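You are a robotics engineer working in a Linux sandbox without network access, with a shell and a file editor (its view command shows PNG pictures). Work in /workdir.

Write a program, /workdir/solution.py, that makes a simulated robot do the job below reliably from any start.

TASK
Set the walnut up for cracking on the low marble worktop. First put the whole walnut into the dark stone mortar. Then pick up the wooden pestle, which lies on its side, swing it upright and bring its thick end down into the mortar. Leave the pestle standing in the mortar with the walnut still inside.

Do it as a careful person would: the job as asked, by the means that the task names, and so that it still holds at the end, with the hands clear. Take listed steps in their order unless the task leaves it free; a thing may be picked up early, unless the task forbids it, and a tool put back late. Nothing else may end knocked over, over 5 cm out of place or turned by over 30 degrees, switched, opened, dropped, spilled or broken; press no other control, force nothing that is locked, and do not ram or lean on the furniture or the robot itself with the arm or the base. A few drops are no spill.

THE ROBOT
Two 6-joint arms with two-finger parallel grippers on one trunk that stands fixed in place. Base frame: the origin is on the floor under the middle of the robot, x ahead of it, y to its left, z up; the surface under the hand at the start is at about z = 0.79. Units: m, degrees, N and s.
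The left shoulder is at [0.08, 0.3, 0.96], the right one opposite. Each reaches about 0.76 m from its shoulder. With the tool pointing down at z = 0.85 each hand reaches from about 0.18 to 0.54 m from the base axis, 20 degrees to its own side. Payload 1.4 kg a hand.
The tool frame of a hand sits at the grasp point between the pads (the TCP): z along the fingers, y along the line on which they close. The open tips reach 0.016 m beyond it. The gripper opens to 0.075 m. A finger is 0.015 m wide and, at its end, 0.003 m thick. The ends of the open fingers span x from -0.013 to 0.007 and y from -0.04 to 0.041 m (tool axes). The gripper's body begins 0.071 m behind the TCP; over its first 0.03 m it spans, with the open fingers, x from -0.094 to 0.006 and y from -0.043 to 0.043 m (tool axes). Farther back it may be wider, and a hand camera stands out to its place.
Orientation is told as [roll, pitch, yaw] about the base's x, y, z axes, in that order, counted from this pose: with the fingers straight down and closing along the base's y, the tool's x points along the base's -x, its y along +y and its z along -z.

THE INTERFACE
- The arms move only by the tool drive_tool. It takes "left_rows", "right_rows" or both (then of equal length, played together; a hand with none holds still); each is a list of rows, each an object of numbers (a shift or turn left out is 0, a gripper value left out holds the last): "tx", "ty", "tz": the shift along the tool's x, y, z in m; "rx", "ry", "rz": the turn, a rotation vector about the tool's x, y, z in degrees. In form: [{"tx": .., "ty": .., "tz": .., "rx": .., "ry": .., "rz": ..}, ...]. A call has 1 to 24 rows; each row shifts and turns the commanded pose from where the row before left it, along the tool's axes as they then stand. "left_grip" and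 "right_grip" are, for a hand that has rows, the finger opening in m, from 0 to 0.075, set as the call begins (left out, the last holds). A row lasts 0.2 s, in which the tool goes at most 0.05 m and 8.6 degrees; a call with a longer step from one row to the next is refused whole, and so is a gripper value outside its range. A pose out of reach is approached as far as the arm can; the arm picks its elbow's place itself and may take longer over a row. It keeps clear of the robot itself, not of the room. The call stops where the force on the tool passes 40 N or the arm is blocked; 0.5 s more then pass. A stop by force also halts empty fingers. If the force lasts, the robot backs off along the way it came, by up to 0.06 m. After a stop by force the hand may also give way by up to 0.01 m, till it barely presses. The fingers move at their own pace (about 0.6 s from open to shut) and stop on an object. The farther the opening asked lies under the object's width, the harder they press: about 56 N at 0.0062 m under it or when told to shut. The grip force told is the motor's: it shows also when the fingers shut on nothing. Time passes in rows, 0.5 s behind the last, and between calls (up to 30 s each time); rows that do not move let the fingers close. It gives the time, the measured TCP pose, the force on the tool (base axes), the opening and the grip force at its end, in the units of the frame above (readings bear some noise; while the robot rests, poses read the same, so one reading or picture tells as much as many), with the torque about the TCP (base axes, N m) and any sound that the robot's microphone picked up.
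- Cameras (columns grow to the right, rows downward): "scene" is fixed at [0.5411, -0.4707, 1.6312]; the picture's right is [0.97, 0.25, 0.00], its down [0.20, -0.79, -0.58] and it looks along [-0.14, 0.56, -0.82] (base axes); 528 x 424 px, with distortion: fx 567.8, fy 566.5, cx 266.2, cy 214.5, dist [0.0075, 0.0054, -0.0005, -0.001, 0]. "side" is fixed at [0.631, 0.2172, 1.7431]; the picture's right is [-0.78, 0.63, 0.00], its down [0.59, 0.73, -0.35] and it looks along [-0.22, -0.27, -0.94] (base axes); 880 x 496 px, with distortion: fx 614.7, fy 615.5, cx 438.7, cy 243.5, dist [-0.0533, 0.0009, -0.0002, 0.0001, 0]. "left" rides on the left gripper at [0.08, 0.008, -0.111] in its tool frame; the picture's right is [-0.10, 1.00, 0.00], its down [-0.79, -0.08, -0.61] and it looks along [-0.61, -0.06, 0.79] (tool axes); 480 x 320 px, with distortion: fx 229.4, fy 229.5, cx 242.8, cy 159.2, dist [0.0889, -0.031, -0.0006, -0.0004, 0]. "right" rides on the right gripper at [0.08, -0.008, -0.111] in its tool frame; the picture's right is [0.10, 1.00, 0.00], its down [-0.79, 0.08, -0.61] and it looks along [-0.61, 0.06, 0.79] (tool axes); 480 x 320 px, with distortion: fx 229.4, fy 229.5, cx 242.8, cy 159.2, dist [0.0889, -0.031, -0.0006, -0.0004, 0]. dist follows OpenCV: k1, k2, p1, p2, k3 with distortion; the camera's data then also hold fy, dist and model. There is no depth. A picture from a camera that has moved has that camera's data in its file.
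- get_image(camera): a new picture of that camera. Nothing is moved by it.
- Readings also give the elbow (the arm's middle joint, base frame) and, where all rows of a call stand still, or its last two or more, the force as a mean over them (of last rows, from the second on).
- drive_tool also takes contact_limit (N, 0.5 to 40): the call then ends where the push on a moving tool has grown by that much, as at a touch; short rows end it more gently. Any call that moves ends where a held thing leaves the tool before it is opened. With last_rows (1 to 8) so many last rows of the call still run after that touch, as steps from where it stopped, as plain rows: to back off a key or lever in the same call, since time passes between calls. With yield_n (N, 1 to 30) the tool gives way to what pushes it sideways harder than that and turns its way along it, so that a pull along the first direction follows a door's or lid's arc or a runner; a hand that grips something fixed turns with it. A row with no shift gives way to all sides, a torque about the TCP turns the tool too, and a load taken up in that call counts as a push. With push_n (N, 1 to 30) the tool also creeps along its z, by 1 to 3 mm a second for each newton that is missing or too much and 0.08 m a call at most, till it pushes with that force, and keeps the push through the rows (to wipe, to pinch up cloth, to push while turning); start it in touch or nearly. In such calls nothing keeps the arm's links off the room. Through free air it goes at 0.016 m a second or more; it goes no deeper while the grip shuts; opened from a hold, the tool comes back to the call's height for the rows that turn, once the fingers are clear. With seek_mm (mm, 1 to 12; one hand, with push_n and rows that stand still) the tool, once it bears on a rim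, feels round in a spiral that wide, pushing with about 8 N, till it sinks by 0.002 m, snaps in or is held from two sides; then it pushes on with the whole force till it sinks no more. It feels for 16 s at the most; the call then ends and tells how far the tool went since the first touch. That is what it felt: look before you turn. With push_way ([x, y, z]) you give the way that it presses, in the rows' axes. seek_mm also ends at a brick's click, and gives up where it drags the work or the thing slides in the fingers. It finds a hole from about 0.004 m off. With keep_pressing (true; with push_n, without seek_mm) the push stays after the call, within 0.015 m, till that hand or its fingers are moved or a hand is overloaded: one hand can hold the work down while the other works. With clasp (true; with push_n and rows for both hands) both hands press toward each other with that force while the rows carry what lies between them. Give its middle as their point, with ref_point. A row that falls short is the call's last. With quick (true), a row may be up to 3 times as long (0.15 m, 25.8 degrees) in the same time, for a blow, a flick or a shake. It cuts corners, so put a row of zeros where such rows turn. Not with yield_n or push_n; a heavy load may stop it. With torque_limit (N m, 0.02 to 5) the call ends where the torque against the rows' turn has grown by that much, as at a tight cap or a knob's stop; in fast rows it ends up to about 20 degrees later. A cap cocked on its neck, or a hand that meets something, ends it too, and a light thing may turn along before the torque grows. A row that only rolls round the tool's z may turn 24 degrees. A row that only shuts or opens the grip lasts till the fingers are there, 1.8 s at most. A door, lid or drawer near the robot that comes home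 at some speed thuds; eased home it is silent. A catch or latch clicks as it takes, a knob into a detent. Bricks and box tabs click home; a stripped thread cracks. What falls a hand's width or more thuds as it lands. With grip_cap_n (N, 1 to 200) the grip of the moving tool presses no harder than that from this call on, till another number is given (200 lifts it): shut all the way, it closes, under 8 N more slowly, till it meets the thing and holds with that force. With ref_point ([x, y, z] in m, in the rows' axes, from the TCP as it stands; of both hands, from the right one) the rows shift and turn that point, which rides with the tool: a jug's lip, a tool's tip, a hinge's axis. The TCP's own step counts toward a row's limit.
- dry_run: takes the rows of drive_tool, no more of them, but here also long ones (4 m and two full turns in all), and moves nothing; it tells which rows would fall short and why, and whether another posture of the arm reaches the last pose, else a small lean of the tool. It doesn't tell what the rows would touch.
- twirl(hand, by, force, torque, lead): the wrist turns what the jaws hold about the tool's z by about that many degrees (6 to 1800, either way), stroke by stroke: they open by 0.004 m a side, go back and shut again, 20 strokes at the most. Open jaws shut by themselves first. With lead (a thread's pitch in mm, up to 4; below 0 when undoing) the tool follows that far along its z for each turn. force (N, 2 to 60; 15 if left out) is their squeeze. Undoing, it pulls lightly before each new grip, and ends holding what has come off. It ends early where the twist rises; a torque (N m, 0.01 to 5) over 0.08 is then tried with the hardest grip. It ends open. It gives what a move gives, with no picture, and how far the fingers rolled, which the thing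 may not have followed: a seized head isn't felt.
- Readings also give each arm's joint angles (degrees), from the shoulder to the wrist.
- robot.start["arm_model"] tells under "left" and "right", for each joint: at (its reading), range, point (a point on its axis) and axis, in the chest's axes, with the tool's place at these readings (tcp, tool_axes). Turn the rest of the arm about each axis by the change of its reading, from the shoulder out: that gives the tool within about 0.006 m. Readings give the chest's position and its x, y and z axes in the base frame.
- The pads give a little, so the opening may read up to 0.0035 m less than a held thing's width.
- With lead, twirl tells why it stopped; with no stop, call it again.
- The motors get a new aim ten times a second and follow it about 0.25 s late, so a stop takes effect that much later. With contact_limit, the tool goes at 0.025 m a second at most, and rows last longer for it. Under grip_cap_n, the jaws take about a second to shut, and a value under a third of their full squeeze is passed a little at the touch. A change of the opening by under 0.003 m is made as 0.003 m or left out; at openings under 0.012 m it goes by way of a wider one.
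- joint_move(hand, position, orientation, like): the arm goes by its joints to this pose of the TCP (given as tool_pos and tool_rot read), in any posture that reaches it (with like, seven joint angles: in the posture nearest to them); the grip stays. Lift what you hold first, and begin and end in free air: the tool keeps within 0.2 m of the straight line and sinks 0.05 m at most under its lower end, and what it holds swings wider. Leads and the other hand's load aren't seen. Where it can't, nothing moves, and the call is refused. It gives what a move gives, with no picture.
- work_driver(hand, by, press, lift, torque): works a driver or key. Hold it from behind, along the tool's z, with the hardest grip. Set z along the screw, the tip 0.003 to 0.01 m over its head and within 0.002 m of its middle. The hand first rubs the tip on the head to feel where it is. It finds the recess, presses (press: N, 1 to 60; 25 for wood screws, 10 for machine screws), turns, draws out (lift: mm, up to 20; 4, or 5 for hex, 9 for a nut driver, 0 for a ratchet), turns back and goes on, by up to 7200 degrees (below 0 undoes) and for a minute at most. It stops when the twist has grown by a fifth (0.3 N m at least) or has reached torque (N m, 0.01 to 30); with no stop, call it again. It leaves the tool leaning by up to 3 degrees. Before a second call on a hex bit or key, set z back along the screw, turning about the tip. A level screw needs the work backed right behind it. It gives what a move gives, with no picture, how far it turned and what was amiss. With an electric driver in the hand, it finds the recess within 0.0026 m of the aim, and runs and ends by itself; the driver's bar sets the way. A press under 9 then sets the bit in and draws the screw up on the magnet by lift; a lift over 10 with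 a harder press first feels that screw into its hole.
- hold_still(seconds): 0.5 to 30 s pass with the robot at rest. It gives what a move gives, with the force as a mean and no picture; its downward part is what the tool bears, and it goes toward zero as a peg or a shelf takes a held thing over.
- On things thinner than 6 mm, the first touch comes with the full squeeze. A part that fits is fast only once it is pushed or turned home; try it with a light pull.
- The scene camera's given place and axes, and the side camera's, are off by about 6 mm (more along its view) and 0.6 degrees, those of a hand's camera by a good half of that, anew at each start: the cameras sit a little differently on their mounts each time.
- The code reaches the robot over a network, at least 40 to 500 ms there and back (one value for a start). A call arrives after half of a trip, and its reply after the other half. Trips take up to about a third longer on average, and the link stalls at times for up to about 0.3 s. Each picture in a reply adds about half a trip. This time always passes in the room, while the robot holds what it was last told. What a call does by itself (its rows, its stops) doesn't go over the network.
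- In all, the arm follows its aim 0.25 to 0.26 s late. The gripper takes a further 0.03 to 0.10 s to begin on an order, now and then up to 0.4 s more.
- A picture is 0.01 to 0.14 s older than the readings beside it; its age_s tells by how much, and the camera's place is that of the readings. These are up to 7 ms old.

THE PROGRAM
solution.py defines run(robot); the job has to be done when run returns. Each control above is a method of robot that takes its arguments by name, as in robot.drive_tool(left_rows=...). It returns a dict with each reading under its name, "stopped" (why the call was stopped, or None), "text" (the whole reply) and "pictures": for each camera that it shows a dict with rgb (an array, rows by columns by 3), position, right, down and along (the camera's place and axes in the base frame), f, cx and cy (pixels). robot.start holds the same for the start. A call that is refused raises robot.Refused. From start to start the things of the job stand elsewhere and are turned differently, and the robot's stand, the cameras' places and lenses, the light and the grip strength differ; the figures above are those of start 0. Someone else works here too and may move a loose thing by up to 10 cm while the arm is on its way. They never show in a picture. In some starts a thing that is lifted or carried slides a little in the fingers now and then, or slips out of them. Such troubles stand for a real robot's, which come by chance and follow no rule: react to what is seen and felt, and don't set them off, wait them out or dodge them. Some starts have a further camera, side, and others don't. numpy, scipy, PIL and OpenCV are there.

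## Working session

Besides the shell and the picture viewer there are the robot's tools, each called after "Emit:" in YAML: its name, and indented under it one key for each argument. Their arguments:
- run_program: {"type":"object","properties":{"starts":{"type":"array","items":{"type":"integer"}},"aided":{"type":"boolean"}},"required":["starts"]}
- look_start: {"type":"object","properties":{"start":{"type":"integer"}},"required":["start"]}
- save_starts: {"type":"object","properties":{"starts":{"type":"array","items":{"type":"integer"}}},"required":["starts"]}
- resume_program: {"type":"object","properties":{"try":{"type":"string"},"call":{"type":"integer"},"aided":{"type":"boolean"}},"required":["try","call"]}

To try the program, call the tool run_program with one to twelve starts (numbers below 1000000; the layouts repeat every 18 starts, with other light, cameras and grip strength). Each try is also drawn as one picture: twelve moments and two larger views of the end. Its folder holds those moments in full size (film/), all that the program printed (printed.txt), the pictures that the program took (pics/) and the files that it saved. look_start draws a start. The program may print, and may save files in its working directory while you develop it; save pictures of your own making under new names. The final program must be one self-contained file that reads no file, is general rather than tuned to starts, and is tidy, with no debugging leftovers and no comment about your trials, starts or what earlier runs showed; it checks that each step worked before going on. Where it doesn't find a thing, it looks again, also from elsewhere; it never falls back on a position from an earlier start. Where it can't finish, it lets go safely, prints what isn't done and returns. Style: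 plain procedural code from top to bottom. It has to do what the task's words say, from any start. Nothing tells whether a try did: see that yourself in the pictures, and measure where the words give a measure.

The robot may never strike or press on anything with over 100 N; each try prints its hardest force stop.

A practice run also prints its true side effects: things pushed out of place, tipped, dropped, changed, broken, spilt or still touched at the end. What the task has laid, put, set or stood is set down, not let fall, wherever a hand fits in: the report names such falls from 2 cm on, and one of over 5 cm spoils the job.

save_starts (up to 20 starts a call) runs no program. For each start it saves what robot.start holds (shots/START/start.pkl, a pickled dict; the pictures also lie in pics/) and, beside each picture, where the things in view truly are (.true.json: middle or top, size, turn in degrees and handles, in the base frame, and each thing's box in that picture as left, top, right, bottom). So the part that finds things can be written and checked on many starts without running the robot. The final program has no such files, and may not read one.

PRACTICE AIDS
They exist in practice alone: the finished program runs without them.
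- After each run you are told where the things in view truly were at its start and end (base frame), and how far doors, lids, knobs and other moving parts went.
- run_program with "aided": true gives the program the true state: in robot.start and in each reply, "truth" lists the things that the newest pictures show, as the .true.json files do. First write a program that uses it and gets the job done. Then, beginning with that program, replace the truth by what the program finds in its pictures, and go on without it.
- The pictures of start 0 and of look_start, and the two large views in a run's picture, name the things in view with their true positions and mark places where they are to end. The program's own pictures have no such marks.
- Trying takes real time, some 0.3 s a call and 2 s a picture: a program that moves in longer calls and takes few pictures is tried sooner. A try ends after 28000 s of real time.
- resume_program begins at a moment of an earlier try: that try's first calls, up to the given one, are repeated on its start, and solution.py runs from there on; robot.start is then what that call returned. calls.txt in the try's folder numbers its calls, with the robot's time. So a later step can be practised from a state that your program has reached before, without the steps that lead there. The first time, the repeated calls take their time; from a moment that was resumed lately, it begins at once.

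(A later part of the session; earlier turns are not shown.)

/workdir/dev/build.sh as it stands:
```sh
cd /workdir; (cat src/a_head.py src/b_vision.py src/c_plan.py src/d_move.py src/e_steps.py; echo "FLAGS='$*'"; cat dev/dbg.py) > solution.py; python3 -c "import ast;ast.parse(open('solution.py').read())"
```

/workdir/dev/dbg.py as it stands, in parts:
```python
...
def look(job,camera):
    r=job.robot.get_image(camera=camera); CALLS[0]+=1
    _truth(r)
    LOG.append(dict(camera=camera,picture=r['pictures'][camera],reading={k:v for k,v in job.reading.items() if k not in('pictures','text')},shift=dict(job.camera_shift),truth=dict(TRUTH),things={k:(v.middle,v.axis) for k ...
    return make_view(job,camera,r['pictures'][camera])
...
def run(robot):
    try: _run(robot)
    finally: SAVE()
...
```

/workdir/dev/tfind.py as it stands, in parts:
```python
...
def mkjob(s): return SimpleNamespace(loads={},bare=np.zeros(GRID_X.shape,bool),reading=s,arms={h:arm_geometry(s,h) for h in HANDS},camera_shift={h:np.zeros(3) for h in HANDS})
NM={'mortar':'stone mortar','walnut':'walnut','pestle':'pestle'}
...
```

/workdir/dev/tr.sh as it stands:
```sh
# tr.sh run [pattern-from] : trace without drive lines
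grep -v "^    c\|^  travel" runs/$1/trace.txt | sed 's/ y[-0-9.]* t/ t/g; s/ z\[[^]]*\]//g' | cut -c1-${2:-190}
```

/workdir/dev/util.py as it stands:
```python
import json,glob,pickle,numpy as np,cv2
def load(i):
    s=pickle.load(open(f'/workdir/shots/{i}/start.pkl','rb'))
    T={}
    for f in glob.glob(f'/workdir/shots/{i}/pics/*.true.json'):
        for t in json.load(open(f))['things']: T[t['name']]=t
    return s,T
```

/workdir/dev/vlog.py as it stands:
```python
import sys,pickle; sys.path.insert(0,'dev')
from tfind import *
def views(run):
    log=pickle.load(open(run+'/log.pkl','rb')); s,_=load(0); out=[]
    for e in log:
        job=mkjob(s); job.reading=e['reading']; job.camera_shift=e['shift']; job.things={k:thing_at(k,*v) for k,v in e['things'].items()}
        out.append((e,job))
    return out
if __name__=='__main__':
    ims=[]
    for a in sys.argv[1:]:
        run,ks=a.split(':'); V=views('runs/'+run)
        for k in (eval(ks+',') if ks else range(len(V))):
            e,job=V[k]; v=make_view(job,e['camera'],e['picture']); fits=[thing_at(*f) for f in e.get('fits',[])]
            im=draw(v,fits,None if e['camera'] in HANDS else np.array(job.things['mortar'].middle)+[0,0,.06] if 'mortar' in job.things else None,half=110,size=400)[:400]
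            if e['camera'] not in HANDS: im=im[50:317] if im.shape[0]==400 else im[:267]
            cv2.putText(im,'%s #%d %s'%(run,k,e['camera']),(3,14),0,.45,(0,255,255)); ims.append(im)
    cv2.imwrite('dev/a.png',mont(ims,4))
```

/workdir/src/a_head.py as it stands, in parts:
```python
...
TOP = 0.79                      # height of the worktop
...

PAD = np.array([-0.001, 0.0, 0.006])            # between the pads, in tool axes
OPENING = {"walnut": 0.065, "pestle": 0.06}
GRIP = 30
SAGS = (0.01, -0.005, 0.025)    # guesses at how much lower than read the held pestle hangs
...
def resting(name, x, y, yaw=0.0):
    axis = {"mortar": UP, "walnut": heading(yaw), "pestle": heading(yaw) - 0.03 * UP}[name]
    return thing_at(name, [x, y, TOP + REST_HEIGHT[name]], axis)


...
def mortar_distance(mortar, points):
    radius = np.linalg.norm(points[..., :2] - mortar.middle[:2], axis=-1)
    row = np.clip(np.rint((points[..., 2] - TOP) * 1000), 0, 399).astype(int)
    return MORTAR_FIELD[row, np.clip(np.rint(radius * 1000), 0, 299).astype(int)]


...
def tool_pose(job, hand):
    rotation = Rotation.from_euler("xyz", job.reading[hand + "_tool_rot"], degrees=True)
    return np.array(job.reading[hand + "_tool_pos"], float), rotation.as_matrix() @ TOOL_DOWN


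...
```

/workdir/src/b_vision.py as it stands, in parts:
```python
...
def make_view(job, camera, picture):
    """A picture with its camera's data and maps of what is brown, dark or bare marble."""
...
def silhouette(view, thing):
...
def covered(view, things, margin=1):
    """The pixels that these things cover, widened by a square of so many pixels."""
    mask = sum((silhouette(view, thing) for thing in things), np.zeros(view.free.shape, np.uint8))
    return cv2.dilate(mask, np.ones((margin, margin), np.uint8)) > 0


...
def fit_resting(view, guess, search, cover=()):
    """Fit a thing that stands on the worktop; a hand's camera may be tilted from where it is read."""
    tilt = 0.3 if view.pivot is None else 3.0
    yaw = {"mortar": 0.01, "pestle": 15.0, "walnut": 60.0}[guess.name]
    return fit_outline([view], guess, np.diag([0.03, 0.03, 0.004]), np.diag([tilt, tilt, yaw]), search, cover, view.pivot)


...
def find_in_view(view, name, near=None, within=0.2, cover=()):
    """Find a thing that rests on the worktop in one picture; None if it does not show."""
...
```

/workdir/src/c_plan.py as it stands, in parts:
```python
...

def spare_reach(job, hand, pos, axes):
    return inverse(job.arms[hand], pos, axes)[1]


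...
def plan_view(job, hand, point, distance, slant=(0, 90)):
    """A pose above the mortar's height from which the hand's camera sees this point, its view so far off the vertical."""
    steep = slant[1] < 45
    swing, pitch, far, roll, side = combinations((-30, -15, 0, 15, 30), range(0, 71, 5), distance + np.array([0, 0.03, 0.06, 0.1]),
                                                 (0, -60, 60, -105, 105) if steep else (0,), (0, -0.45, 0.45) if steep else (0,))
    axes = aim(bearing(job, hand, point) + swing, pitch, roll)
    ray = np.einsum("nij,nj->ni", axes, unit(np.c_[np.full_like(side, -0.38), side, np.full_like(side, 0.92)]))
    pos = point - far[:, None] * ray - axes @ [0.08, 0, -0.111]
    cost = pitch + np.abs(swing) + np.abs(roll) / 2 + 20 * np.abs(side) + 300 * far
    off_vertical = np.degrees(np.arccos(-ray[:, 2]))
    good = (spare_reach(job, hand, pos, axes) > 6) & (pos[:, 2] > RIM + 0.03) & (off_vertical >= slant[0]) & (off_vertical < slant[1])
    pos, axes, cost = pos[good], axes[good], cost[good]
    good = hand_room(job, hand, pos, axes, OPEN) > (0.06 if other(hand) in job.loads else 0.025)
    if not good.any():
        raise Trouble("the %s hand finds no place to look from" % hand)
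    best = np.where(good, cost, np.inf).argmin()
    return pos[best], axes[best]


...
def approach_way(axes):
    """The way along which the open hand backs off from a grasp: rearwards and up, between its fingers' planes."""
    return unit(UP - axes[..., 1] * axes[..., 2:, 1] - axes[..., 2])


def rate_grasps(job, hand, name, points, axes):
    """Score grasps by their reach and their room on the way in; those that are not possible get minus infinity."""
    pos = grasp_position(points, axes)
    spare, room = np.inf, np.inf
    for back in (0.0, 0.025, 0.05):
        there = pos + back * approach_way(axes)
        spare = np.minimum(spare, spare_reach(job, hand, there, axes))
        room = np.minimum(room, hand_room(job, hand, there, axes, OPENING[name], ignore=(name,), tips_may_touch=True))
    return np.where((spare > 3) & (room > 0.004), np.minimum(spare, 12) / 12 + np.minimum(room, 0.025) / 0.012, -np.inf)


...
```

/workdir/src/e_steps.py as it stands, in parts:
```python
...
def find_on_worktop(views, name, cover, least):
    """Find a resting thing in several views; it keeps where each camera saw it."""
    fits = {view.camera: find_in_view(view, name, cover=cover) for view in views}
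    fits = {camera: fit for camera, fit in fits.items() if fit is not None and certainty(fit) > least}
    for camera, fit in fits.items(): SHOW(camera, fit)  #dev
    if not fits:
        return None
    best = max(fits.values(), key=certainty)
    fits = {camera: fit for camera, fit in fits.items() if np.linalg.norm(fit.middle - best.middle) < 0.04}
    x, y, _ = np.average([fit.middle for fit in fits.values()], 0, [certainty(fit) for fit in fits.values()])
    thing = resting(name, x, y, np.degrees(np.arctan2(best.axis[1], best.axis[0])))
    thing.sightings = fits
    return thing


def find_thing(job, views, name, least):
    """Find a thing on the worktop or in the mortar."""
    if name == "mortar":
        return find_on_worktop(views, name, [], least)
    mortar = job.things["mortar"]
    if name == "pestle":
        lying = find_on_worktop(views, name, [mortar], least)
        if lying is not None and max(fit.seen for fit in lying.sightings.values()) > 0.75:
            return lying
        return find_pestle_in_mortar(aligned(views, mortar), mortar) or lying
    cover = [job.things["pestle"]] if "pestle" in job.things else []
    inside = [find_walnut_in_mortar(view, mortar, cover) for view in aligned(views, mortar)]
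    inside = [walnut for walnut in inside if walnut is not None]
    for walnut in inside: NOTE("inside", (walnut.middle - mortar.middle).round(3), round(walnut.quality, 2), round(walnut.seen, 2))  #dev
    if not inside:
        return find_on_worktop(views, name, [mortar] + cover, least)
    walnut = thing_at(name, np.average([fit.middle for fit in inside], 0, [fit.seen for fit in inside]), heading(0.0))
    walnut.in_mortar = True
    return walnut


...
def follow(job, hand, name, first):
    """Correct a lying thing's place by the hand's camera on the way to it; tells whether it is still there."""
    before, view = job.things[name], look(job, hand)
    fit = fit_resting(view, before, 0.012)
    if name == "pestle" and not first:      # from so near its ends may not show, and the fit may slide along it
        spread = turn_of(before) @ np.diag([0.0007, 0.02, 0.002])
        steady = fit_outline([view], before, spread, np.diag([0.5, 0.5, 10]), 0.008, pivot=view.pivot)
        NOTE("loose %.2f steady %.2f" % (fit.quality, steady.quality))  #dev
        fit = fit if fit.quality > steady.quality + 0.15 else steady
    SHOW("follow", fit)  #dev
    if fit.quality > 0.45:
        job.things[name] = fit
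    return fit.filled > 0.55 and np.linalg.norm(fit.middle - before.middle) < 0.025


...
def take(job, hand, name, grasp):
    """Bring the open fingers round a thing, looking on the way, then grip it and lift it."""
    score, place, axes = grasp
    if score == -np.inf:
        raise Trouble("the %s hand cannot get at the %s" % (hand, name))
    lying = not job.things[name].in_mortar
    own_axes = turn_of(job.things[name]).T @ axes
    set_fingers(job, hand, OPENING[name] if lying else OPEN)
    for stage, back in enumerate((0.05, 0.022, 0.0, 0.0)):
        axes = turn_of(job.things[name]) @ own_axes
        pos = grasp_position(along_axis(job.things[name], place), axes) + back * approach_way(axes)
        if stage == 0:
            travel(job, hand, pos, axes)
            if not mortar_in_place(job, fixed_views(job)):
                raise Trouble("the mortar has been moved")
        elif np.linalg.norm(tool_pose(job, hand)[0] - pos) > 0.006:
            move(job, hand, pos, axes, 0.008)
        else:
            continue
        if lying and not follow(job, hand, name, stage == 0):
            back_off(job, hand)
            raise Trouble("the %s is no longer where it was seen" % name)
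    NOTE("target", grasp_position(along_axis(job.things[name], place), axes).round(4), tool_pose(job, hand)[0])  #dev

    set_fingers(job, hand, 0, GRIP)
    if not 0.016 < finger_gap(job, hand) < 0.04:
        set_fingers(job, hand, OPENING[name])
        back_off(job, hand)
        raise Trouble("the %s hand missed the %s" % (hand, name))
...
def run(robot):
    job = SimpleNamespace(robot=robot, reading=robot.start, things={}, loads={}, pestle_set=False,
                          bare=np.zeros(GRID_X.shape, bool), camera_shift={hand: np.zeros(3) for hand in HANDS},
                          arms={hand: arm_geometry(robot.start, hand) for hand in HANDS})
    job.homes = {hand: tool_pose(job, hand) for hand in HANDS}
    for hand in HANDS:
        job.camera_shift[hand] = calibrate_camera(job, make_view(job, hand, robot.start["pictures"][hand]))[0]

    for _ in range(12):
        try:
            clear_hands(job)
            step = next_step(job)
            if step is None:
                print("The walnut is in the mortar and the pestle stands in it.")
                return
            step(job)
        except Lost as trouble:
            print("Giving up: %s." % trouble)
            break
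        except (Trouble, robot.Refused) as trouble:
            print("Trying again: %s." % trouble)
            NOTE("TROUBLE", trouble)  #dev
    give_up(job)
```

```bash
cd /workdir && cat > dev/t13.py <<'E'
import sys; sys.path.insert(0,'dev')
from tfind import *
R={'walnut':[],'pestle':[]}
for i in list(range(0,36,2))+list(range(1000,1020,2)):
    s,T=load(i); job=mkjob(s)
    for c in ['scene','side']:
        v=make_view(job,c,s['pictures'][c])
        for n in R:
            t=T[n]; g=resting(n,*t['centre'][:2],t['yaw']); f=fit_resting(v,g,0.02)
            if f.quality<.6 or f.seen<.9: continue
            m=cv2.erode(silhouette(v,f),np.ones((3,3),np.uint8))>0
            R[n].append(v.red[m].mean())
for n in R: print(n,len(R[n]),np.percentile(R[n],[0,5,25,50,75,95,100]).round(2))
E
python3 dev/t13.py
```

```text
walnut 51 [0.01 0.03 0.13 0.23 0.34 0.43 0.46]
pestle 53 [0.01 0.02 0.07 0.14 0.21 0.31 0.41]
```

```bash
cd /workdir && sh dev/tr.sh 014_start40003 175 | awk '/^stand /{n++} n>=2' | tail -n +8 | head -24 | cut -c1-160; python3 dev/vlog.py 014_start40003:42,43,44,45
```

```text
TRUE first touch [ 0.008  0.016 -0.001] #38 mortar [0.655, -0.034, 0.848] t0 | walnut [0.657, -0.056, 0.836] t43 | pestle [0.658, -0.016, 0.918] t2 |
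TRUE leaned #39 mortar [0.655, -0.034, 0.848] t0 | walnut [0.657, -0.056, 0.836] t44 | pestle [0.66, 0.004, 0.917] t15 |
TRUE let go #40 mortar [0.655, -0.034, 0.848] t0 | walnut [0.657, -0.056, 0.836] t44 | pestle [0.655, 0.009, 0.914] t20 |
TRUE survey #41 mortar [0.655, -0.034, 0.848] t0 | walnut [0.658, -0.056, 0.836] t43 | pestle [0.655, 0.009, 0.913] t22 |
scene #41 mortar [ 0.6629 -0.0374  0.8497] [0. 0. 1.] q 0.77 seen 1.00 fill 0.78 apart 0.95 strain 0.4 vs truth [ 8. -3.  2.]
located False #41 mortar [ 0.6629 -0.0374  0.848 ] [0. 0. 1.] q 0.00 vs truth [ 8. -3.  0.]
from hand #42 mortar [ 0.6567 -0.0308  0.8499] [-0.01 -0.    1.  ] q 0.85 seen 0.82 fill 0.85 apart 0.94 strain 1.0 vs truth [2. 3. 2.]
scene #42 pestle [0.646  0.2389 0.8075] [ 0.04 -1.   -0.03] q 0.64 seen 0.85 fill 0.89 apart 0.93 strain 0.9 vs truth [  -9.  230. -105.]
right #42 pestle [0.8759 0.2115 0.8107] [ 0.61  0.79 -0.02] q 0.85 seen 0.40 fill 0.79 apart 0.93 strain 0.3 vs truth [ 221.  202. -102.]
located False #42 pestle [0.646  0.2389 0.8065] [ 0.04 -1.   -0.03] q 0.00 vs truth [  -9.  230. -107.]
from hand #43 mortar [ 0.657  -0.03    0.8521] [-0.01 -0.03  1.  ] q 0.94 seen 0.69 fill 0.73 apart 0.97 strain 1.1 vs truth [2. 4. 4.]
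from hand none #45
from hand none #47
from hand #49 mortar [ 0.654  -0.0324  0.8497] [-0.01 -0.01  1.  ] q 0.76 seen 0.68 fill 0.87 apart 0.92 strain 1.3 vs truth [-1.  2.  2.]
from hand #51 mortar [ 0.6482 -0.0443  0.8634] [-0.05  0.04  1.  ] q 0.89 seen 0.87 fill 0.91 apart 0.96 strain 1.7 vs truth [ -7. -10.  15.]
from hand none #53
from hand #55 mortar [ 0.6641 -0.0618  0.8503] [-0.01 -0.    1.  ] q 0.90 seen 0.42 fill 1.00 apart 0.94 strain 0.5 vs truth [  9. -28.   2.]
```

View /workdir/dev/a.png

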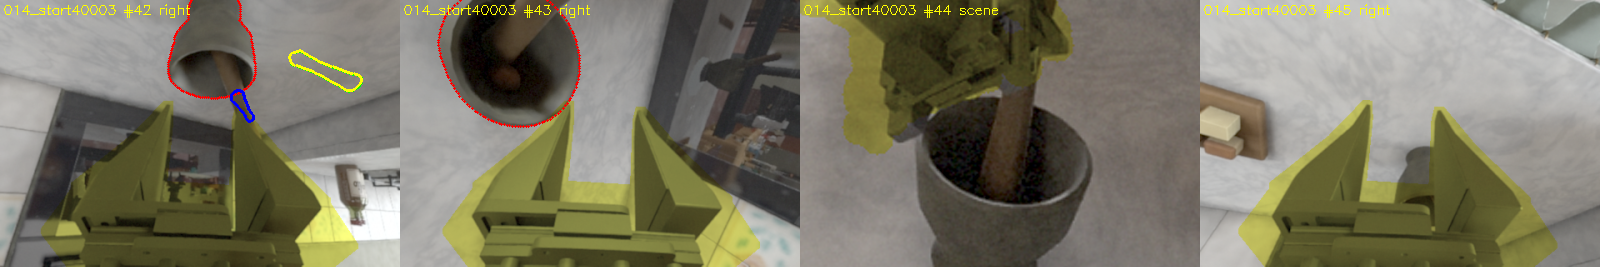

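```bash
cd /workdir && cp -r src src_v3 && python3 - <<'E'
def rep(p,*pairs):
    s=open(p).read()
    for a,b in pairs:
        assert s.count(a)==1,(p,a,s.count(a))
        s=s.replace(a,b)
    open(p,'w').write(s)
rep('src/a_head.py',
("PAD = np.array([-0.001, 0.0, 0.006])            # between the pads, in tool axes\n",
 "PAD = np.array([-0.001, 0.0, 0.006])            # between the pads, in tool axes\nEYE = np.array([0.08, 0.0, -0.111])             # the hand's camera, in tool axes\n"))
rep('src/c_plan.py',
('''def spare_reach(job''','''def in_sight(job, pos, axes, point):
    """Whether the hand's camera sees a point past the mortar, in each of these poses."""
    if "mortar" not in job.things:
        return np.ones(pos.shape[:-1], bool)
    line = np.linspace(pos + axes @ EYE, point, 25)
    return mortar_distance(job.things["mortar"], line).min(0) > 0.012


def spare_reach(job'''),
("axes @ [0.08, 0, -0.111]","axes @ EYE"),
("20 * np.abs(side) + 300 * far\n","20 * np.abs(side) + 300 * far\n    cost += 200 * (point[2] < TOP + 0.02) * ~in_sight(job, pos, axes, point)\n"),
('''    spare, room = np.inf, np.inf
    for back in (0.0, 0.025, 0.05):
        there = pos + back * approach_way(axes)
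''','''    spare, room, seen = np.inf, np.inf, 0.0
    for back in (0.0, 0.025, 0.05):
        there = pos + back * approach_way(axes)
        seen += in_sight(job, there, axes, points) / 3
'''),
('''    return np.where((spare > 3) & (room > 0.004), np.minimum(spare, 12) / 12 + np.minimum(room, 0.025) / 0.012, -np.inf)''',
'''    score = np.minimum(spare, 12) / 12 + np.minimum(room, 0.025) / 0.012 + seen - 1
    return np.where((spare > 3) & (room > 0.004), score, -np.inf)'''))
rep('src/e_steps.py',
('''    fits = {view.camera: find_in_view(view, name, cover=cover) for view in views}
''','''    fits = {}
    for view in views:
        as_seen = [fit_resting(view, thing, 0.025) for thing in cover if not thing.in_mortar]
        fits[view.camera] = find_in_view(view, name, cover=cover + as_seen)
'''),
('''        if lying is not None and max(fit.seen for fit in lying.sightings.values()) > 0.75:
            return lying
''','''        for view in views if lying else ():
            fit = lying.sightings.get(view.camera)
            if fit and fit.seen > 0.75 and not (covered(view, [fit]) & covered(view, [mortar], 21)).any():
                return lying
'''),
('''    before, view = job.things[name], look(job, hand)
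    fit''','''    before = job.things[name]
    if not in_sight(job, *tool_pose(job, hand), before.middle):
        return True
    view = look(job, hand)
    fit'''),
('''        fit = fit if fit.quality > steady.quality + 0.15 else steady
''','''        if fit.quality < steady.quality + 0.15 or np.linalg.norm(fit.middle - before.middle) > 0.015:
            fit = steady
'''),
('''    if fit.quality > 0.45:
        job.things[name] = fit
    return fit.filled > 0.55 and np.linalg.norm(fit.middle - before.middle) < 0.025
''','''    there = fit.filled > 0.55 and np.linalg.norm(fit.middle - before.middle) < 0.025
    if there and fit.quality > 0.45:
        job.things[name] = fit
    return there
'''),
('''    own_axes = turn_of''','''    found_again = any(np.linalg.norm(job.things[name].middle - place) < 0.02 for place in job.missed)
    own_axes = turn_of'''),
('''        if lying and not follow(job, hand, name, stage == 0):
            back_off''','''        if lying and not follow(job, hand, name, stage == 0) and not found_again:
            job.missed.append(job.things[name].middle)
            back_off'''),
("things={}, loads={}, pestle_set=False,","things={}, loads={}, missed=[], pestle_set=False,"),
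)
s=open('src/e_steps.py').read()
s=s.replace("job.things[name].middle - place) < 0.02 for place in job.missed","job.things[name].middle - spot) < 0.02 for spot in job.missed")
open('src/e_steps.py','w').write(s)
E
sh dev/build.sh noside drop dropw dropp; sed -n '/^def next_step/,$p' src/e_steps.py | head -30
```

```text
def next_step(job):
    """See how things stand and give the step that comes next; None when the job is done."""
    views = fixed_views(job)
    TELL("survey")  #dev
    locate(job, views, "mortar")
    if not job.pestle_set:
        locate(job, views, "pestle")
    if job.pestle_set or job.things["pestle"].in_mortar:
        hand = "left" if job.things["mortar"].middle[1] > 0.1 else "right"
        views += look_across_mortar(job, hand)
        park(job, hand)
        locate(job, views, "pestle")
    pestle, walnut = job.things["pestle"], job.things.get("walnut")
    if pestle.in_mortar and walnut is not None and walnut.in_mortar:
        walnut = find_thing(job, views, "walnut", 0.5) or walnut      # the pestle may hide it
        job.things["walnut"] = walnut
    else:
        locate(job, views, "walnut")
    job.pestle_set &= pestle.in_mortar and angle_between(pestle.axis, UP) < 40
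    if not job.things["walnut"].in_mortar:
        return take_pestle_out if pestle.in_mortar else put_walnut_in
    return None if job.pestle_set else put_pestle_in


def give_up(job):
    """Leave the hands empty and clear, and say what is not done."""
    try:
        clear_hands(job)
    except (Trouble, job.robot.Refused) as trouble:
        print("The hands could not be cleared: %s." % trouble)
```

```bash
cd /workdir && cat > dev/t14.py <<'E'
import sys,glob,re; sys.path.insert(0,'dev')
from vlog import *
for f in ('c_plan','d_move','e_steps'): exec(open('src/%s.py'%f).read())
def SHOW(*a): pass
def NOTE(*a): pass
import tfind; tfind.SHOW=SHOW
from multiprocessing import Pool
def one(run):
    V=views(run); out=[]; seen=set()
    for k in map(int,re.findall(r'TRUE survey #(\d+)',open(run+'/trace.txt').read())):
        e,job=V[k]; T=e['truth']; key=str([np.round(T[n]['centre'],2) for n in('pestle','walnut') if n in T])
        if key in seen or 'pestle' not in T: continue
        seen.add(key)
        ks=[k] if e['camera']=='scene' else [k-1,k]
        for use in ([ks[:1],ks] if len(ks)>1 else [ks]):
            job.things={}
            vs=[make_view(job,V[j][0]['camera'],V[j][0]['picture']) for j in use]; res=[]
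            for n in('mortar','pestle','walnut'):
                t=find_thing(job,vs,n,.3)
                if t is None:
                    res.append('-')
                    if n=='mortar': break
                    continue
                job.things[n]=t; d=np.linalg.norm(t.middle-T[NM[n]]['centre']) if NM[n] in T else 9
                res.append('ok' if d<.035 else 'BAD%.2f'%d)
            out.append((run[5:],use,res,T['pestle']['centre'][2]>.85,'walnut' in T and T['walnut']['centre'][2]>.825))
    return out
if __name__=='__main__':
    runs=sorted(r[:-8] for p in sys.argv[1:] for r in glob.glob('runs/%s/log.pkl'%p))
    R=sum(Pool(4).map(one,runs),[])
    from collections import Counter
    print(Counter((len(r[1]),r[3],r[4],tuple(x[:3] for x in r[2])) for r in R))
    for r in R:
        if any('BAD' in x for x in r[2]) or '-' in r[2][:2]: print(r)
E
nproc; time python3 dev/t14.py '01[0-4]*' 2>&1 | tail -40 | cut -c1-1500
```

```text
2
Counter({(1, False, False, ('ok', 'ok', 'ok')): 32, (1, False, True, ('ok', 'ok', 'ok')): 26, (1, True, True, ('ok', 'ok', 'ok')): 15, (2, False, False, ('ok', 'ok', 'ok')): 12, (2, False, True, ('ok', 'ok', 'ok')): 12, (2, True, True, ('ok', 'ok', 'ok')): 11, (1, False, True, ('ok', 'ok', '-')): 10, (1, True, True, ('ok', 'ok', '-')): 10, (1, False, True, ('ok', '-', '-')): 4, (1, True, True, ('ok', 'BAD', '-')): 2, (1, False, False, ('ok', '-', 'ok')): 2, (1, True, True, ('ok', '-', 'ok')): 1, (2, True, True, ('ok', 'ok', '-')): 1, (1, False, True, ('ok', '-', 'ok')): 1, (1, True, True, ('ok', '-', '-')): 1, (1, False, False, ('ok', 'ok', '-')): 1})
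('011_start12', [54], ['ok', 'BAD0.04', '-'], True, True)
('011_start17', [37], ['ok', '-', '-'], False, True)
('011_start17', [53], ['ok', '-', '-'], False, True)
('011_start17', [105], ['ok', '-', '-'], False, True)
('011_start17', [149], ['ok', '-', '-'], False, True)
('012_start28', [33], ['ok', '-', 'ok'], True, True)
('012_start29', [38], ['ok', 'BAD0.08', '-'], True, True)
('014_start40001', [18], ['ok', '-', 'ok'], False, True)
('014_start40003', [28], ['ok', '-', '-'], True, True)
('014_start40005', [0], ['ok', '-', 'ok'], False, False)
('014_start40005', [9], ['ok', '-', 'ok'], False, False)
real	1m42.579s
user	3m19.831s
sys	0m1.434s
```

Emit:
run_program:
  starts: [40003,40005,40008,40009,40010,40011,40012,40013]
  aided: true

```text
start 40003: the program ran to its end; ended at 186 s after 113 calls; force stops 0; side effects: none; picture: runs/015_start40003/film.png
truly, at the start (base frame, m): walnut middle [0.47, -0.072, 0.806], turned 14.0 degrees; stone mortar middle [0.655, -0.034, 0.848], turned -162.0 degrees; pestle middle [0.6, 0.15, 0.807], turned 0.0 degrees; curtain ring middle [0.382, 0.318, 0.7], slid to 0.0 (shut 0.0, open 0.08); curtain ring middle [0.382, -0.252, 0.7], slid to 0.0 (shut 0.0, open 0.478); curtain ring middle [0.382, -0.366, 0.7], slid to 0.0 (shut 0.0, open 0.558); curtain ring middle [0.382, 0.176, 0.7], slid to 0.0 (shut 0.0, open 0.159); curtain ring middle [0.382, -0.455, 0.7], slid to 0.0 (shut 0.0, open 0.638); curtain ring middle [0.382, -0.14, 0.7], slid to 0.0 (shut 0.0, open 0.399); pecorino piece middle [0.67, -0.39, 0.825], turned -96.0 degrees; curtain ring middle [0.382, -0.544, 0.7], slid to 0.0 (shut 0.0, open 0.718); curtain ring middle [0.382, 0.055, 0.7], slid to 0.0 (shut 0.0, open 0.239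); curtain ring middle [0.382, -0.051, 0.7], slid to 0.0 (shut 0.0, open 0.319); pecorino piece middle [0.67, -0.45, 0.825], turned -82.0 degrees; wooden board middle [0.7, -0.42, 0.8], turned -90.0 degrees; dry bread crust middle [0.725, -0.39, 0.825], turned -98.0 degrees
truly, at the end (base frame, m): walnut middle [0.665, -0.05, 0.835], turned 17.0 degrees; stone mortar middle [0.655, -0.034, 0.848], turned -162.0 degrees; pestle middle [0.646, 0.006, 0.915], turned 150.0 degrees; curtain ring middle [0.382, -0.252, 0.7], slid to 0.0 (shut 0.0, open 0.478); curtain ring middle [0.382, -0.14, 0.7], slid to 0.0 (shut 0.0, open 0.399); pecorino piece middle [0.67, -0.39, 0.825], turned -96.0 degrees; pecorino piece middle [0.67, -0.45, 0.825], turned -82.0 degrees; curtain ring middle [0.382, -0.051, 0.7], slid to 0.0 (shut 0.0, open 0.319); wooden board middle [0.7, -0.42, 0.8], turned -90.0 degrees; dry bread crust middle [0.725, -0.39, 0.825], turned -98.0 degrees; dry bread crust middle [0.725, -0.45, 0.825], turned -95.0 degrees
truly, parts that move: curtain ring slides from 0 (shut) to 80 (open) mm: 0 at the start, 0 to 0 on the way, 0 at the end; curtain ring slides from 0 (shut) to 478 (open) mm: 0 at the start, 0 to 0 on the way, 0 at the end; curtain ring slides from 0 (shut) to 558 (open) mm: 0 at the start, 0 to 0 on the way, 0 at the end; curtain ring slides from 0 (shut) to 159 (open) mm: 0 at the start, 0 to 0 on the way, 0 at the end; curtain ring slides from 0 (shut) to 638 (open) mm: 0 at the start, 0 to 0 on the way, 0 at the end; curtain ring slides from 0 (shut) to 399 (open) mm: 0 at the start, 0 to 0 on the way, 0 at the end; curtain ring slides from 0 (shut) to 718 (open) mm: 0 at the start, 0 to 0 on the way, 0 at the end; curtain ring slides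 from 0 (shut) to 239 (open) mm: 0 at the start, 0 to 0 on the way, 0 at the end
Trying again: the walnut slipped out of the right hand.
Trying again: the pestle slipped out of the left hand.
The walnut is in the mortar and the pestle stands in it.

start 40005: the program ran to its end; ended at 256 s after 141 calls; force stops 0; side effects: none; picture: runs/015_start40005/film.png
truly, at the start (base frame, m): walnut middle [0.486, -0.223, 0.806], turned -131.0 degrees; stone mortar middle [0.463, -0.109, 0.848], turned 11.0 degrees; pestle middle [0.5, 0.1, 0.807], turned 0.0 degrees; pecorino piece middle [0.57, -0.5, 0.825], turned -82.0 degrees; dry bread crust middle [0.625, -0.44, 0.825], turned -98.0 degrees; wooden board middle [0.6, -0.47, 0.8], turned -90.0 degrees; dry bread crust middle [0.625, -0.5, 0.825], turned -95.0 degrees
truly, at the end (base frame, m): walnut middle [0.476, -0.091, 0.836], turned -115.0 degrees; stone mortar middle [0.463, -0.109, 0.848], turned 11.0 degrees; pestle middle [0.458, -0.152, 0.914], turned 70.0 degrees; pecorino piece middle [0.57, -0.44, 0.825], turned -96.0 degrees; pecorino piece middle [0.57, -0.5, 0.825], turned -82.0 degrees; dry bread crust middle [0.625, -0.44, 0.825], turned -98.0 degrees; wooden board middle [0.6, -0.47, 0.8], turned -90.0 degrees; dry bread crust middle [0.625, -0.5, 0.825], turned -95.0 degrees
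truly, parts that move: curtain ring slides from 0 (shut) to 80 (open) mm: 0 at the start, 0 to 0 on the way, 0 at the end
Trying again: the walnut slipped out of the right hand.
Trying again: the pestle slipped out of the left hand.
The walnut is in the mortar and the pestle stands in it.

start 40008: the program ran to its end; ended at 314 s after 159 calls; force stops 0; side effects: none; picture: runs/015_start40008/film.png
truly, at the start (base frame, m): walnut middle [0.643, -0.239, 0.806], turned 93.0 degrees; stone mortar middle [0.7, -0.043, 0.848], turned 94.0 degrees; pestle middle [0.6, 0.1, 0.807], turned 0.0 degrees; curtain ring middle [0.382, -0.302, 0.7], slid to 0.0 (shut 0.0, open 0.478); curtain ring middle [0.382, 0.268, 0.7], slid to 0.0 (shut 0.0, open 0.08); curtain ring middle [0.382, -0.19, 0.7], slid to 0.0 (shut 0.0, open 0.399); curtain ring middle [0.382, -0.416, 0.7], slid to 0.0 (shut 0.0, open 0.558); curtain ring middle [0.382, 0.126, 0.7], slid to 0.0 (shut 0.0, open 0.159); curtain ring middle [0.382, -0.101, 0.7], slid to 0.0 (shut 0.0, open 0.319); curtain ring middle [0.382, -0.505, 0.7], slid to 0.0 (shut 0.0, open 0.638); pecorino piece middle [0.67, -0.44, 0.825], turned -96.0 degrees; pecorino piece middle [0.67, -0.5, 0.825], turned -82.0 degrees; wooden board middle [0.7, -0.47, 0.8], turned -90.0 degrees; dry bread crust middle [0.725, -0.44, 0.825], turned -98.0 degrees; dry bread crust middle [0.725, -0.5, 0.825], turned -95.0 degrees
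truly, at the end (base frame, m): walnut middle [0.697, -0.051, 0.836], turned 24.0 degrees; stone mortar middle [0.689, -0.033, 0.848], turned 91.0 degrees; pestle middle [0.679, 0.007, 0.915], turned 63.0 degrees; curtain ring middle [0.382, -0.19, 0.7], slid to 0.0 (shut 0.0, open 0.399); curtain ring middle [0.382, -0.101, 0.7], slid to 0.0 (shut 0.0, open 0.319); pecorino piece middle [0.67, -0.44, 0.825], turned -96.0 degrees; pecorino piece middle [0.67, -0.5, 0.825], turned -82.0 degrees; dry bread crust middle [0.725, -0.44, 0.825], turned -98.0 degrees; wooden board middle [0.7, -0.47, 0.8], turned -90.0 degrees; dry bread crust middle [0.725, -0.5, 0.825], turned -95.0 degrees
truly, parts that move: curtain ring slides from 0 (shut) to 478 (open) mm: 0 at the start, 0 to 0 on the way, 0 at the end; curtain ring slides from 0 (shut) to 80 (open) mm: 0 at the start, 0 to 0 on the way, 0 at the end; curtain ring slides from 0 (shut) to 399 (open) mm: 0 at the start, 0 to 0 on the way, 0 at the end; curtain ring slides from 0 (shut) to 558 (open) mm: 0 at the start, 0 to 0 on the way, 0 at the end; curtain ring slides from 0 (shut) to 159 (open) mm: 0 at the start, 0 to 0 on the way, 0 at the end; curtain ring slides from 0 (shut) to 319 (open) mm: 0 at the start, 0 to 0 on the way, 0 at the end; curtain ring slides from 0 (shut) to 638 (open) mm: 0 at the start, 0 to 0 on the way, 0 at the end; oven door turns from 0 (shut) to 88 (open) degrees: -0 at the start, -0 to -0 on the way, -0 at the end
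Trying again: the walnut slipped out of the right hand.
Trying again: the pestle slipped out of the left hand.
Trying again: the right hand missed the pestle.
Trying again: the right hand missed the pestle.
The walnut is in the mortar and the pestle stands in it.

start 40009: the program ran to its end; ended at 187 s after 112 calls; force stops 0; side effects: pestle is still touched; picture: runs/015_start40009/film.png
truly, at the start (base frame, m): walnut middle [0.402, -0.163, 0.806], turned -34.0 degrees; stone mortar middle [0.616, -0.156, 0.848], turned 157.0 degrees; pestle middle [0.55, 0.15, 0.807], turned 0.0 degrees; curtain ring middle [0.332, 0.318, 0.7], slid to 0.0 (shut 0.0, open 0.08); curtain ring middle [0.332, -0.252, 0.7], slid to 0.0 (shut 0.0, open 0.478); curtain ring middle [0.332, 0.176, 0.7], slid to 0.0 (shut 0.0, open 0.159); pecorino piece middle [0.62, -0.39, 0.825], turned -96.0 degrees; curtain ring middle [0.332, -0.14, 0.7], slid to 0.0 (shut 0.0, open 0.399); pecorino piece middle [0.62, -0.45, 0.825], turned -82.0 degrees; wooden board middle [0.65, -0.42, 0.8], turned -90.0 degrees; dry bread crust middle [0.675, -0.39, 0.825], turned -98.0 degrees; curtain ring middle [0.332, 0.055, 0.7], slid to 0.0 (shut 0.0, open 0.239); curtain ring middle [0.332, -0.051, 0.7], slid to 0.0 (shut 0.0, open 0.319); dry bread crust middle [0.675, -0.45, 0.825], turned -95.0 degrees
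truly, at the end (base frame, m): walnut middle [0.624, -0.143, 0.834], turned -25.0 degrees; stone mortar middle [0.616, -0.156, 0.848], turned 157.0 degrees; pestle middle [0.674, 0.058, 0.826], turned -74.0 degrees; pecorino piece middle [0.62, -0.39, 0.825], turned -96.0 degrees; pecorino piece middle [0.62, -0.45, 0.825], turned -82.0 degrees; wooden board middle [0.65, -0.42, 0.8], turned -90.0 degrees; dry bread crust middle [0.675, -0.39, 0.825], turned -98.0 degrees; dry bread crust middle [0.675, -0.45, 0.825], turned -95.0 degrees; curtain ring middle [0.332, 0.318, 0.7], slid to 0.0 (shut 0.0, open 0.08)
truly, parts that move: curtain ring slides from 0 (shut) to 80 (open) mm: 0 at the start, 0 to 0 on the way, 0 at the end; curtain ring slides from 0 (shut) to 478 (open) mm: 0 at the start, 0 to 0 on the way, 0 at the end; curtain ring slides from 0 (shut) to 159 (open) mm: 0 at the start, 0 to 0 on the way, 0 at the end; curtain ring slides from 0 (shut) to 399 (open) mm: 0 at the start, 0 to 0 on the way, 0 at the end; curtain ring slides from 0 (shut) to 239 (open) mm: 0 at the start, 0 to 0 on the way, 0 at the end; curtain ring slides from 0 (shut) to 319 (open) mm: 0 at the start, 0 to 0 on the way, 0 at the end; oven door turns from 0 (shut) to 88 (open) degrees: -0 at the start, -0 to -0 on the way, -0 at the end
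Trying again: the walnut slipped out of the right hand.
Trying again: the pestle slipped out of the left hand.
Trying again: there is no free place for the pestle.
Trying again: there is no free place for the pestle.
Trying again: there is no free place for the pestle.
Trying again: there is no free place for the pestle.
Trying again: there is no free place for the pestle.
Trying again: there is no free place for the pestle.
Trying again: there is no free place for the pestle.
Trying again: there is no free place for the pestle.
Trying again: there is no free place for the pestle.
The hands could not be cleared: there is no free place for the pestle.
Not done: the walnut is in the mortar, but the pestle has not been seen standing in it.

start 40010: the program ran to its end; ended at 266 s after 155 calls; force stops 0; side effects: none; picture: runs/015_start40010/film.png
truly, at the start (base frame, m): walnut middle [0.464, -0.089, 0.806], turned -96.0 degrees; stone mortar middle [0.691, -0.006, 0.848], turned -163.0 degrees; pestle middle [0.6, 0.15, 0.807], turned 0.0 degrees; curtain ring middle [0.382, 0.318, 0.7], slid to 0.0 (shut 0.0, open 0.08); curtain ring middle [0.382, -0.252, 0.7], slid to 0.0 (shut 0.0, open 0.478); curtain ring middle [0.382, -0.366, 0.7], slid to 0.0 (shut 0.0, open 0.558); curtain ring middle [0.382, 0.176, 0.7], slid to 0.0 (shut 0.0, open 0.159); curtain ring middle [0.382, -0.455, 0.7], slid to 0.0 (shut 0.0, open 0.638); curtain ring middle [0.382, -0.14, 0.7], slid to 0.0 (shut 0.0, open 0.399); pecorino piece middle [0.67, -0.39, 0.825], turned -96.0 degrees; curtain ring middle [0.382, 0.055, 0.7], slid to 0.0 (shut 0.0, open 0.239); curtain ring middle [0.382, -0.544, 0.7], slid to 0.0 (shut 0.0, open 0.718); curtain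 ring middle [0.382, -0.051, 0.7], slid to 0.0 (shut 0.0, open 0.319); pecorino piece middle [0.67, -0.45, 0.825], turned -82.0 degrees; wooden board middle [0.7, -0.42, 0.8], turned -90.0 degrees; dry bread crust middle [0.725, -0.39, 0.825], turned -98.0 degrees
truly, at the end (base frame, m): walnut middle [0.684, -0.023, 0.834], turned -109.0 degrees; stone mortar middle [0.691, -0.006, 0.848], turned -163.0 degrees; pestle middle [0.663, 0.024, 0.913], turned 123.0 degrees; curtain ring middle [0.382, -0.252, 0.7], slid to 0.0 (shut 0.0, open 0.478); curtain ring middle [0.382, -0.14, 0.7], slid to 0.0 (shut 0.0, open 0.399); pecorino piece middle [0.67, -0.39, 0.825], turned -96.0 degrees; pecorino piece middle [0.67, -0.45, 0.825], turned -82.0 degrees; curtain ring middle [0.382, -0.051, 0.7], slid to 0.0 (shut 0.0, open 0.319); wooden board middle [0.7, -0.42, 0.8], turned -90.0 degrees; dry bread crust middle [0.725, -0.39, 0.825], turned -98.0 degrees; dry bread crust middle [0.725, -0.45, 0.825], turned -95.0 degrees
truly, parts that move: curtain ring slides from 0 (shut) to 80 (open) mm: 0 at the start, 0 to 0 on the way, 0 at the end; curtain ring slides from 0 (shut) to 478 (open) mm: 0 at the start, 0 to 0 on the way, 0 at the end; curtain ring slides from 0 (shut) to 558 (open) mm: 0 at the start, 0 to 0 on the way, 0 at the end; curtain ring slides from 0 (shut) to 159 (open) mm: 0 at the start, 0 to 0 on the way, 0 at the end; curtain ring slides from 0 (shut) to 638 (open) mm: 0 at the start, 0 to 0 on the way, 0 at the end; curtain ring slides from 0 (shut) to 399 (open) mm: 0 at the start, 0 to 0 on the way, 0 at the end; curtain ring slides from 0 (shut) to 239 (open) mm: 0 at the start, 0 to 0 on the way, 0 at the end; curtain ring slides from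 0 (shut) to 718 (open) mm: 0 at the start, 0 to 0 on the way, 0 at the end
Trying again: the walnut slipped out of the right hand.
Trying again: the pestle slipped out of the left hand.
The walnut is in the mortar and the pestle stands in it.

start 40011: the program ran to its end; ended at 185 s after 129 calls; force stops 0; side effects: none; picture: runs/015_start40011/film.png
truly, at the start (base frame, m): walnut middle [0.512, -0.122, 0.806], turned -107.0 degrees; stone mortar middle [0.615, 0.023, 0.848], turned 78.0 degrees; pestle middle [0.55, 0.2, 0.807], turned 0.0 degrees; curtain ring middle [0.332, -0.316, 0.7], slid to 0.0 (shut 0.0, open 0.558); curtain ring middle [0.332, 0.368, 0.7], slid to 0.0 (shut 0.0, open 0.08); curtain ring middle [0.332, 0.226, 0.7], slid to 0.0 (shut 0.0, open 0.159); curtain ring middle [0.332, -0.202, 0.7], slid to 0.0 (shut 0.0, open 0.478); curtain ring middle [0.332, -0.405, 0.7], slid to 0.0 (shut 0.0, open 0.638); pecorino piece middle [0.62, -0.34, 0.825], turned -96.0 degrees; pecorino piece middle [0.62, -0.4, 0.825], turned -82.0 degrees; wooden board middle [0.65, -0.37, 0.8], turned -90.0 degrees; curtain ring middle [0.332, 0.105, 0.7], slid to 0.0 (shut 0.0, open 0.239); dry bread crust middle [0.675, -0.34, 0.825], turned -98.0 degrees; curtain ring middle [0.332, -0.09, 0.7], slid to 0.0 (shut 0.0, open 0.399); dry bread crust middle [0.675, -0.4, 0.825], turned -95.0 degrees; bowl middle [0.665, -0.65, 0.821], turned 103.0 degrees
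truly, at the end (base frame, m): walnut middle [0.628, 0.036, 0.835], turned -136.0 degrees; stone mortar middle [0.615, 0.023, 0.848], turned 78.0 degrees; pestle middle [0.606, -0.019, 0.915], turned 160.0 degrees; pecorino piece middle [0.62, -0.34, 0.825], turned -96.0 degrees; curtain ring middle [0.332, -0.316, 0.7], slid to 0.0 (shut 0.0, open 0.558); pecorino piece middle [0.62, -0.4, 0.825], turned -82.0 degrees; curtain ring middle [0.332, 0.368, 0.7], slid to 0.0 (shut 0.0, open 0.08); curtain ring middle [0.332, -0.202, 0.7], slid to 0.0 (shut 0.0, open 0.478); curtain ring middle [0.332, -0.405, 0.7], slid to 0.0 (shut 0.0, open 0.638); curtain ring middle [0.332, 0.226, 0.7], slid to 0.0 (shut 0.0, open 0.159); wooden board middle [0.65, -0.37, 0.8], turned -90.0 degrees; dry bread crust middle [0.675, -0.34, 0.825], turned -98.0 degrees; dry bread crust middle [0.675, -0.4, 0.825], turned -95.0 degrees; curtain ring middle [0.332, -0.09, 0.7], slid to 0.0 (shut 0.0, open 0.399); bowl middle [0.665, -0.65, 0.821], turned 103.0 degrees
truly, parts that move: curtain ring slides from 0 (shut) to 558 (open) mm: 0 at the start, 0 to 0 on the way, 0 at the end; curtain ring slides from 0 (shut) to 80 (open) mm: 0 at the start, 0 to 0 on the way, 0 at the end; curtain ring slides from 0 (shut) to 159 (open) mm: 0 at the start, 0 to 0 on the way, 0 at the end; curtain ring slides from 0 (shut) to 478 (open) mm: 0 at the start, 0 to 0 on the way, 0 at the end; curtain ring slides from 0 (shut) to 638 (open) mm: 0 at the start, 0 to 0 on the way, 0 at the end; curtain ring slides from 0 (shut) to 239 (open) mm: 0 at the start, 0 to 0 on the way, 0 at the end; curtain ring slides from 0 (shut) to 399 (open) mm: 0 at the start, 0 to 0 on the way, 0 at the end; curtain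 ring slides from 0 (shut) to 319 (open) mm: 0 at the start, 0 to 0 on the way, 0 at the end
Trying again: the walnut slipped out of the right hand.
Trying again: the pestle slipped out of the left hand.
The walnut is in the mortar and the pestle stands in it.

start 40012: the program ran to its end; ended at 162 s after 84 calls; force stops 0; side effects: none; picture: runs/015_start40012/film.png
truly, at the start (base frame, m): walnut middle [0.38, -0.23, 0.806], turned 82.0 degrees; stone mortar middle [0.548, -0.171, 0.848], turned -67.0 degrees; pestle middle [0.5, 0.15, 0.807], turned 0.0 degrees; pecorino piece middle [0.57, -0.39, 0.825], turned -96.0 degrees; pecorino piece middle [0.57, -0.45, 0.825], turned -82.0 degrees; wooden board middle [0.6, -0.42, 0.8], turned -90.0 degrees; dry bread crust middle [0.625, -0.39, 0.825], turned -98.0 degrees; dry bread crust middle [0.625, -0.45, 0.825], turned -95.0 degrees
truly, at the end (base frame, m): walnut middle [0.526, -0.174, 0.837], turned 86.0 degrees; stone mortar middle [0.548, -0.171, 0.848], turned -67.0 degrees; pestle middle [0.591, -0.168, 0.912], turned 177.0 degrees; pecorino piece middle [0.57, -0.39, 0.825], turned -96.0 degrees; pecorino piece middle [0.57, -0.45, 0.825], turned -82.0 degrees; dry bread crust middle [0.625, -0.39, 0.825], turned -98.0 degrees; wooden board middle [0.6, -0.42, 0.8], turned -90.0 degrees; dry bread crust middle [0.625, -0.45, 0.825], turned -95.0 degrees
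truly, parts that move: curtain ring slides from 0 (shut) to 159 (open) mm: 0 at the start, 0 to 0 on the way, 0 at the end; curtain ring slides from 0 (shut) to 399 (open) mm: 0 at the start, 0 to 0 on the way, 0 at the end; curtain ring slides from 0 (shut) to 319 (open) mm: 0 at the start, 0 to 0 on the way, 0 at the end; curtain ring slides from 0 (shut) to 239 (open) mm: 0 at the start, 0 to 0 on the way, 0 at the end; oven door turns from 0 (shut) to 88 (open) degrees: -0 at the start, -0 to -0 on the way, -0 at the end; drum grater drum turns from 0 (shut) to 360 (open) degrees: 0 at the start, 0 to 0 on the way, 0 at the end
Trying again: the walnut slipped out of the right hand.
Trying again: the pestle slipped out of the left hand.
The walnut is in the mortar and the pestle stands in it.

start 40013: the program ran to its end; ended at 152 s after 93 calls; force stops 0; side effects: none; picture: runs/015_start40013/film.png
truly, at the start (base frame, m): walnut middle [0.595, -0.103, 0.806], turned 146.0 degrees; stone mortar middle [0.471, -0.015, 0.848], turned -74.0 degrees; pestle middle [0.55, 0.2, 0.807], turned 0.0 degrees; curtain ring middle [0.332, 0.368, 0.7], slid to 0.0 (shut 0.0, open 0.08); curtain ring middle [0.332, 0.226, 0.7], slid to 0.0 (shut 0.0, open 0.159); pecorino piece middle [0.62, -0.34, 0.825], turned -96.0 degrees; pecorino piece middle [0.62, -0.4, 0.825], turned -82.0 degrees; wooden board middle [0.65, -0.37, 0.8], turned -90.0 degrees; curtain ring middle [0.332, 0.105, 0.7], slid to 0.0 (shut 0.0, open 0.239); curtain ring middle [0.332, -0.09, 0.7], slid to 0.0 (shut 0.0, open 0.399); dry bread crust middle [0.675, -0.34, 0.825], turned -98.0 degrees; dry bread crust middle [0.675, -0.4, 0.825], turned -95.0 degrees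; curtain ring middle [0.332, -0.001, 0.7], slid to 0.0 (shut 0.0, open 0.319); curtain ring middle [0.332, 0.735, 0.87], slid to 0.0 (shut 0.0, open 0.08); bowl middle [0.665, -0.65, 0.821], turned 103.0 degrees
truly, at the end (base frame, m): walnut middle [0.485, 0.0, 0.837], turned 163.0 degrees; stone mortar middle [0.471, -0.015, 0.848], turned -74.0 degrees; pestle middle [0.452, -0.052, 0.914], turned 135.0 degrees; pecorino piece middle [0.62, -0.34, 0.825], turned -96.0 degrees; curtain ring middle [0.332, 0.368, 0.7], slid to 0.0 (shut 0.0, open 0.08); curtain ring middle [0.332, 0.226, 0.7], slid to 0.0 (shut 0.0, open 0.159); pecorino piece middle [0.62, -0.4, 0.825], turned -82.0 degrees; wooden board middle [0.65, -0.37, 0.8], turned -90.0 degrees; dry bread crust middle [0.675, -0.34, 0.825], turned -98.0 degrees; dry bread crust middle [0.675, -0.4, 0.825], turned -95.0 degrees; curtain ring middle [0.332, 0.105, 0.7], slid to 0.0 (shut 0.0, open 0.239); curtain ring middle [0.332, -0.001, 0.7], slid to 0.0 (shut 0.0, open 0.319); curtain ring middle [0.332, 0.735, 0.87], slid to 0.0 (shut 0.0, open 0.08)
truly, parts that move: curtain ring slides from 0 (shut) to 80 (open) mm: 0 at the start, 0 to 0 on the way, 0 at the end; curtain ring slides from 0 (shut) to 159 (open) mm: 0 at the start, 0 to 0 on the way, 0 at the end; curtain ring slides from 0 (shut) to 239 (open) mm: 0 at the start, 0 to 0 on the way, 0 at the end; curtain ring slides from 0 (shut) to 399 (open) mm: 0 at the start, 0 to 0 on the way, 0 at the end; curtain ring slides from 0 (shut) to 319 (open) mm: 0 at the start, 0 to 0 on the way, 0 at the end
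Trying again: the walnut slipped out of the right hand.
Trying again: the pestle slipped out of the left hand.
The walnut is in the mortar and the pestle stands in it.
```

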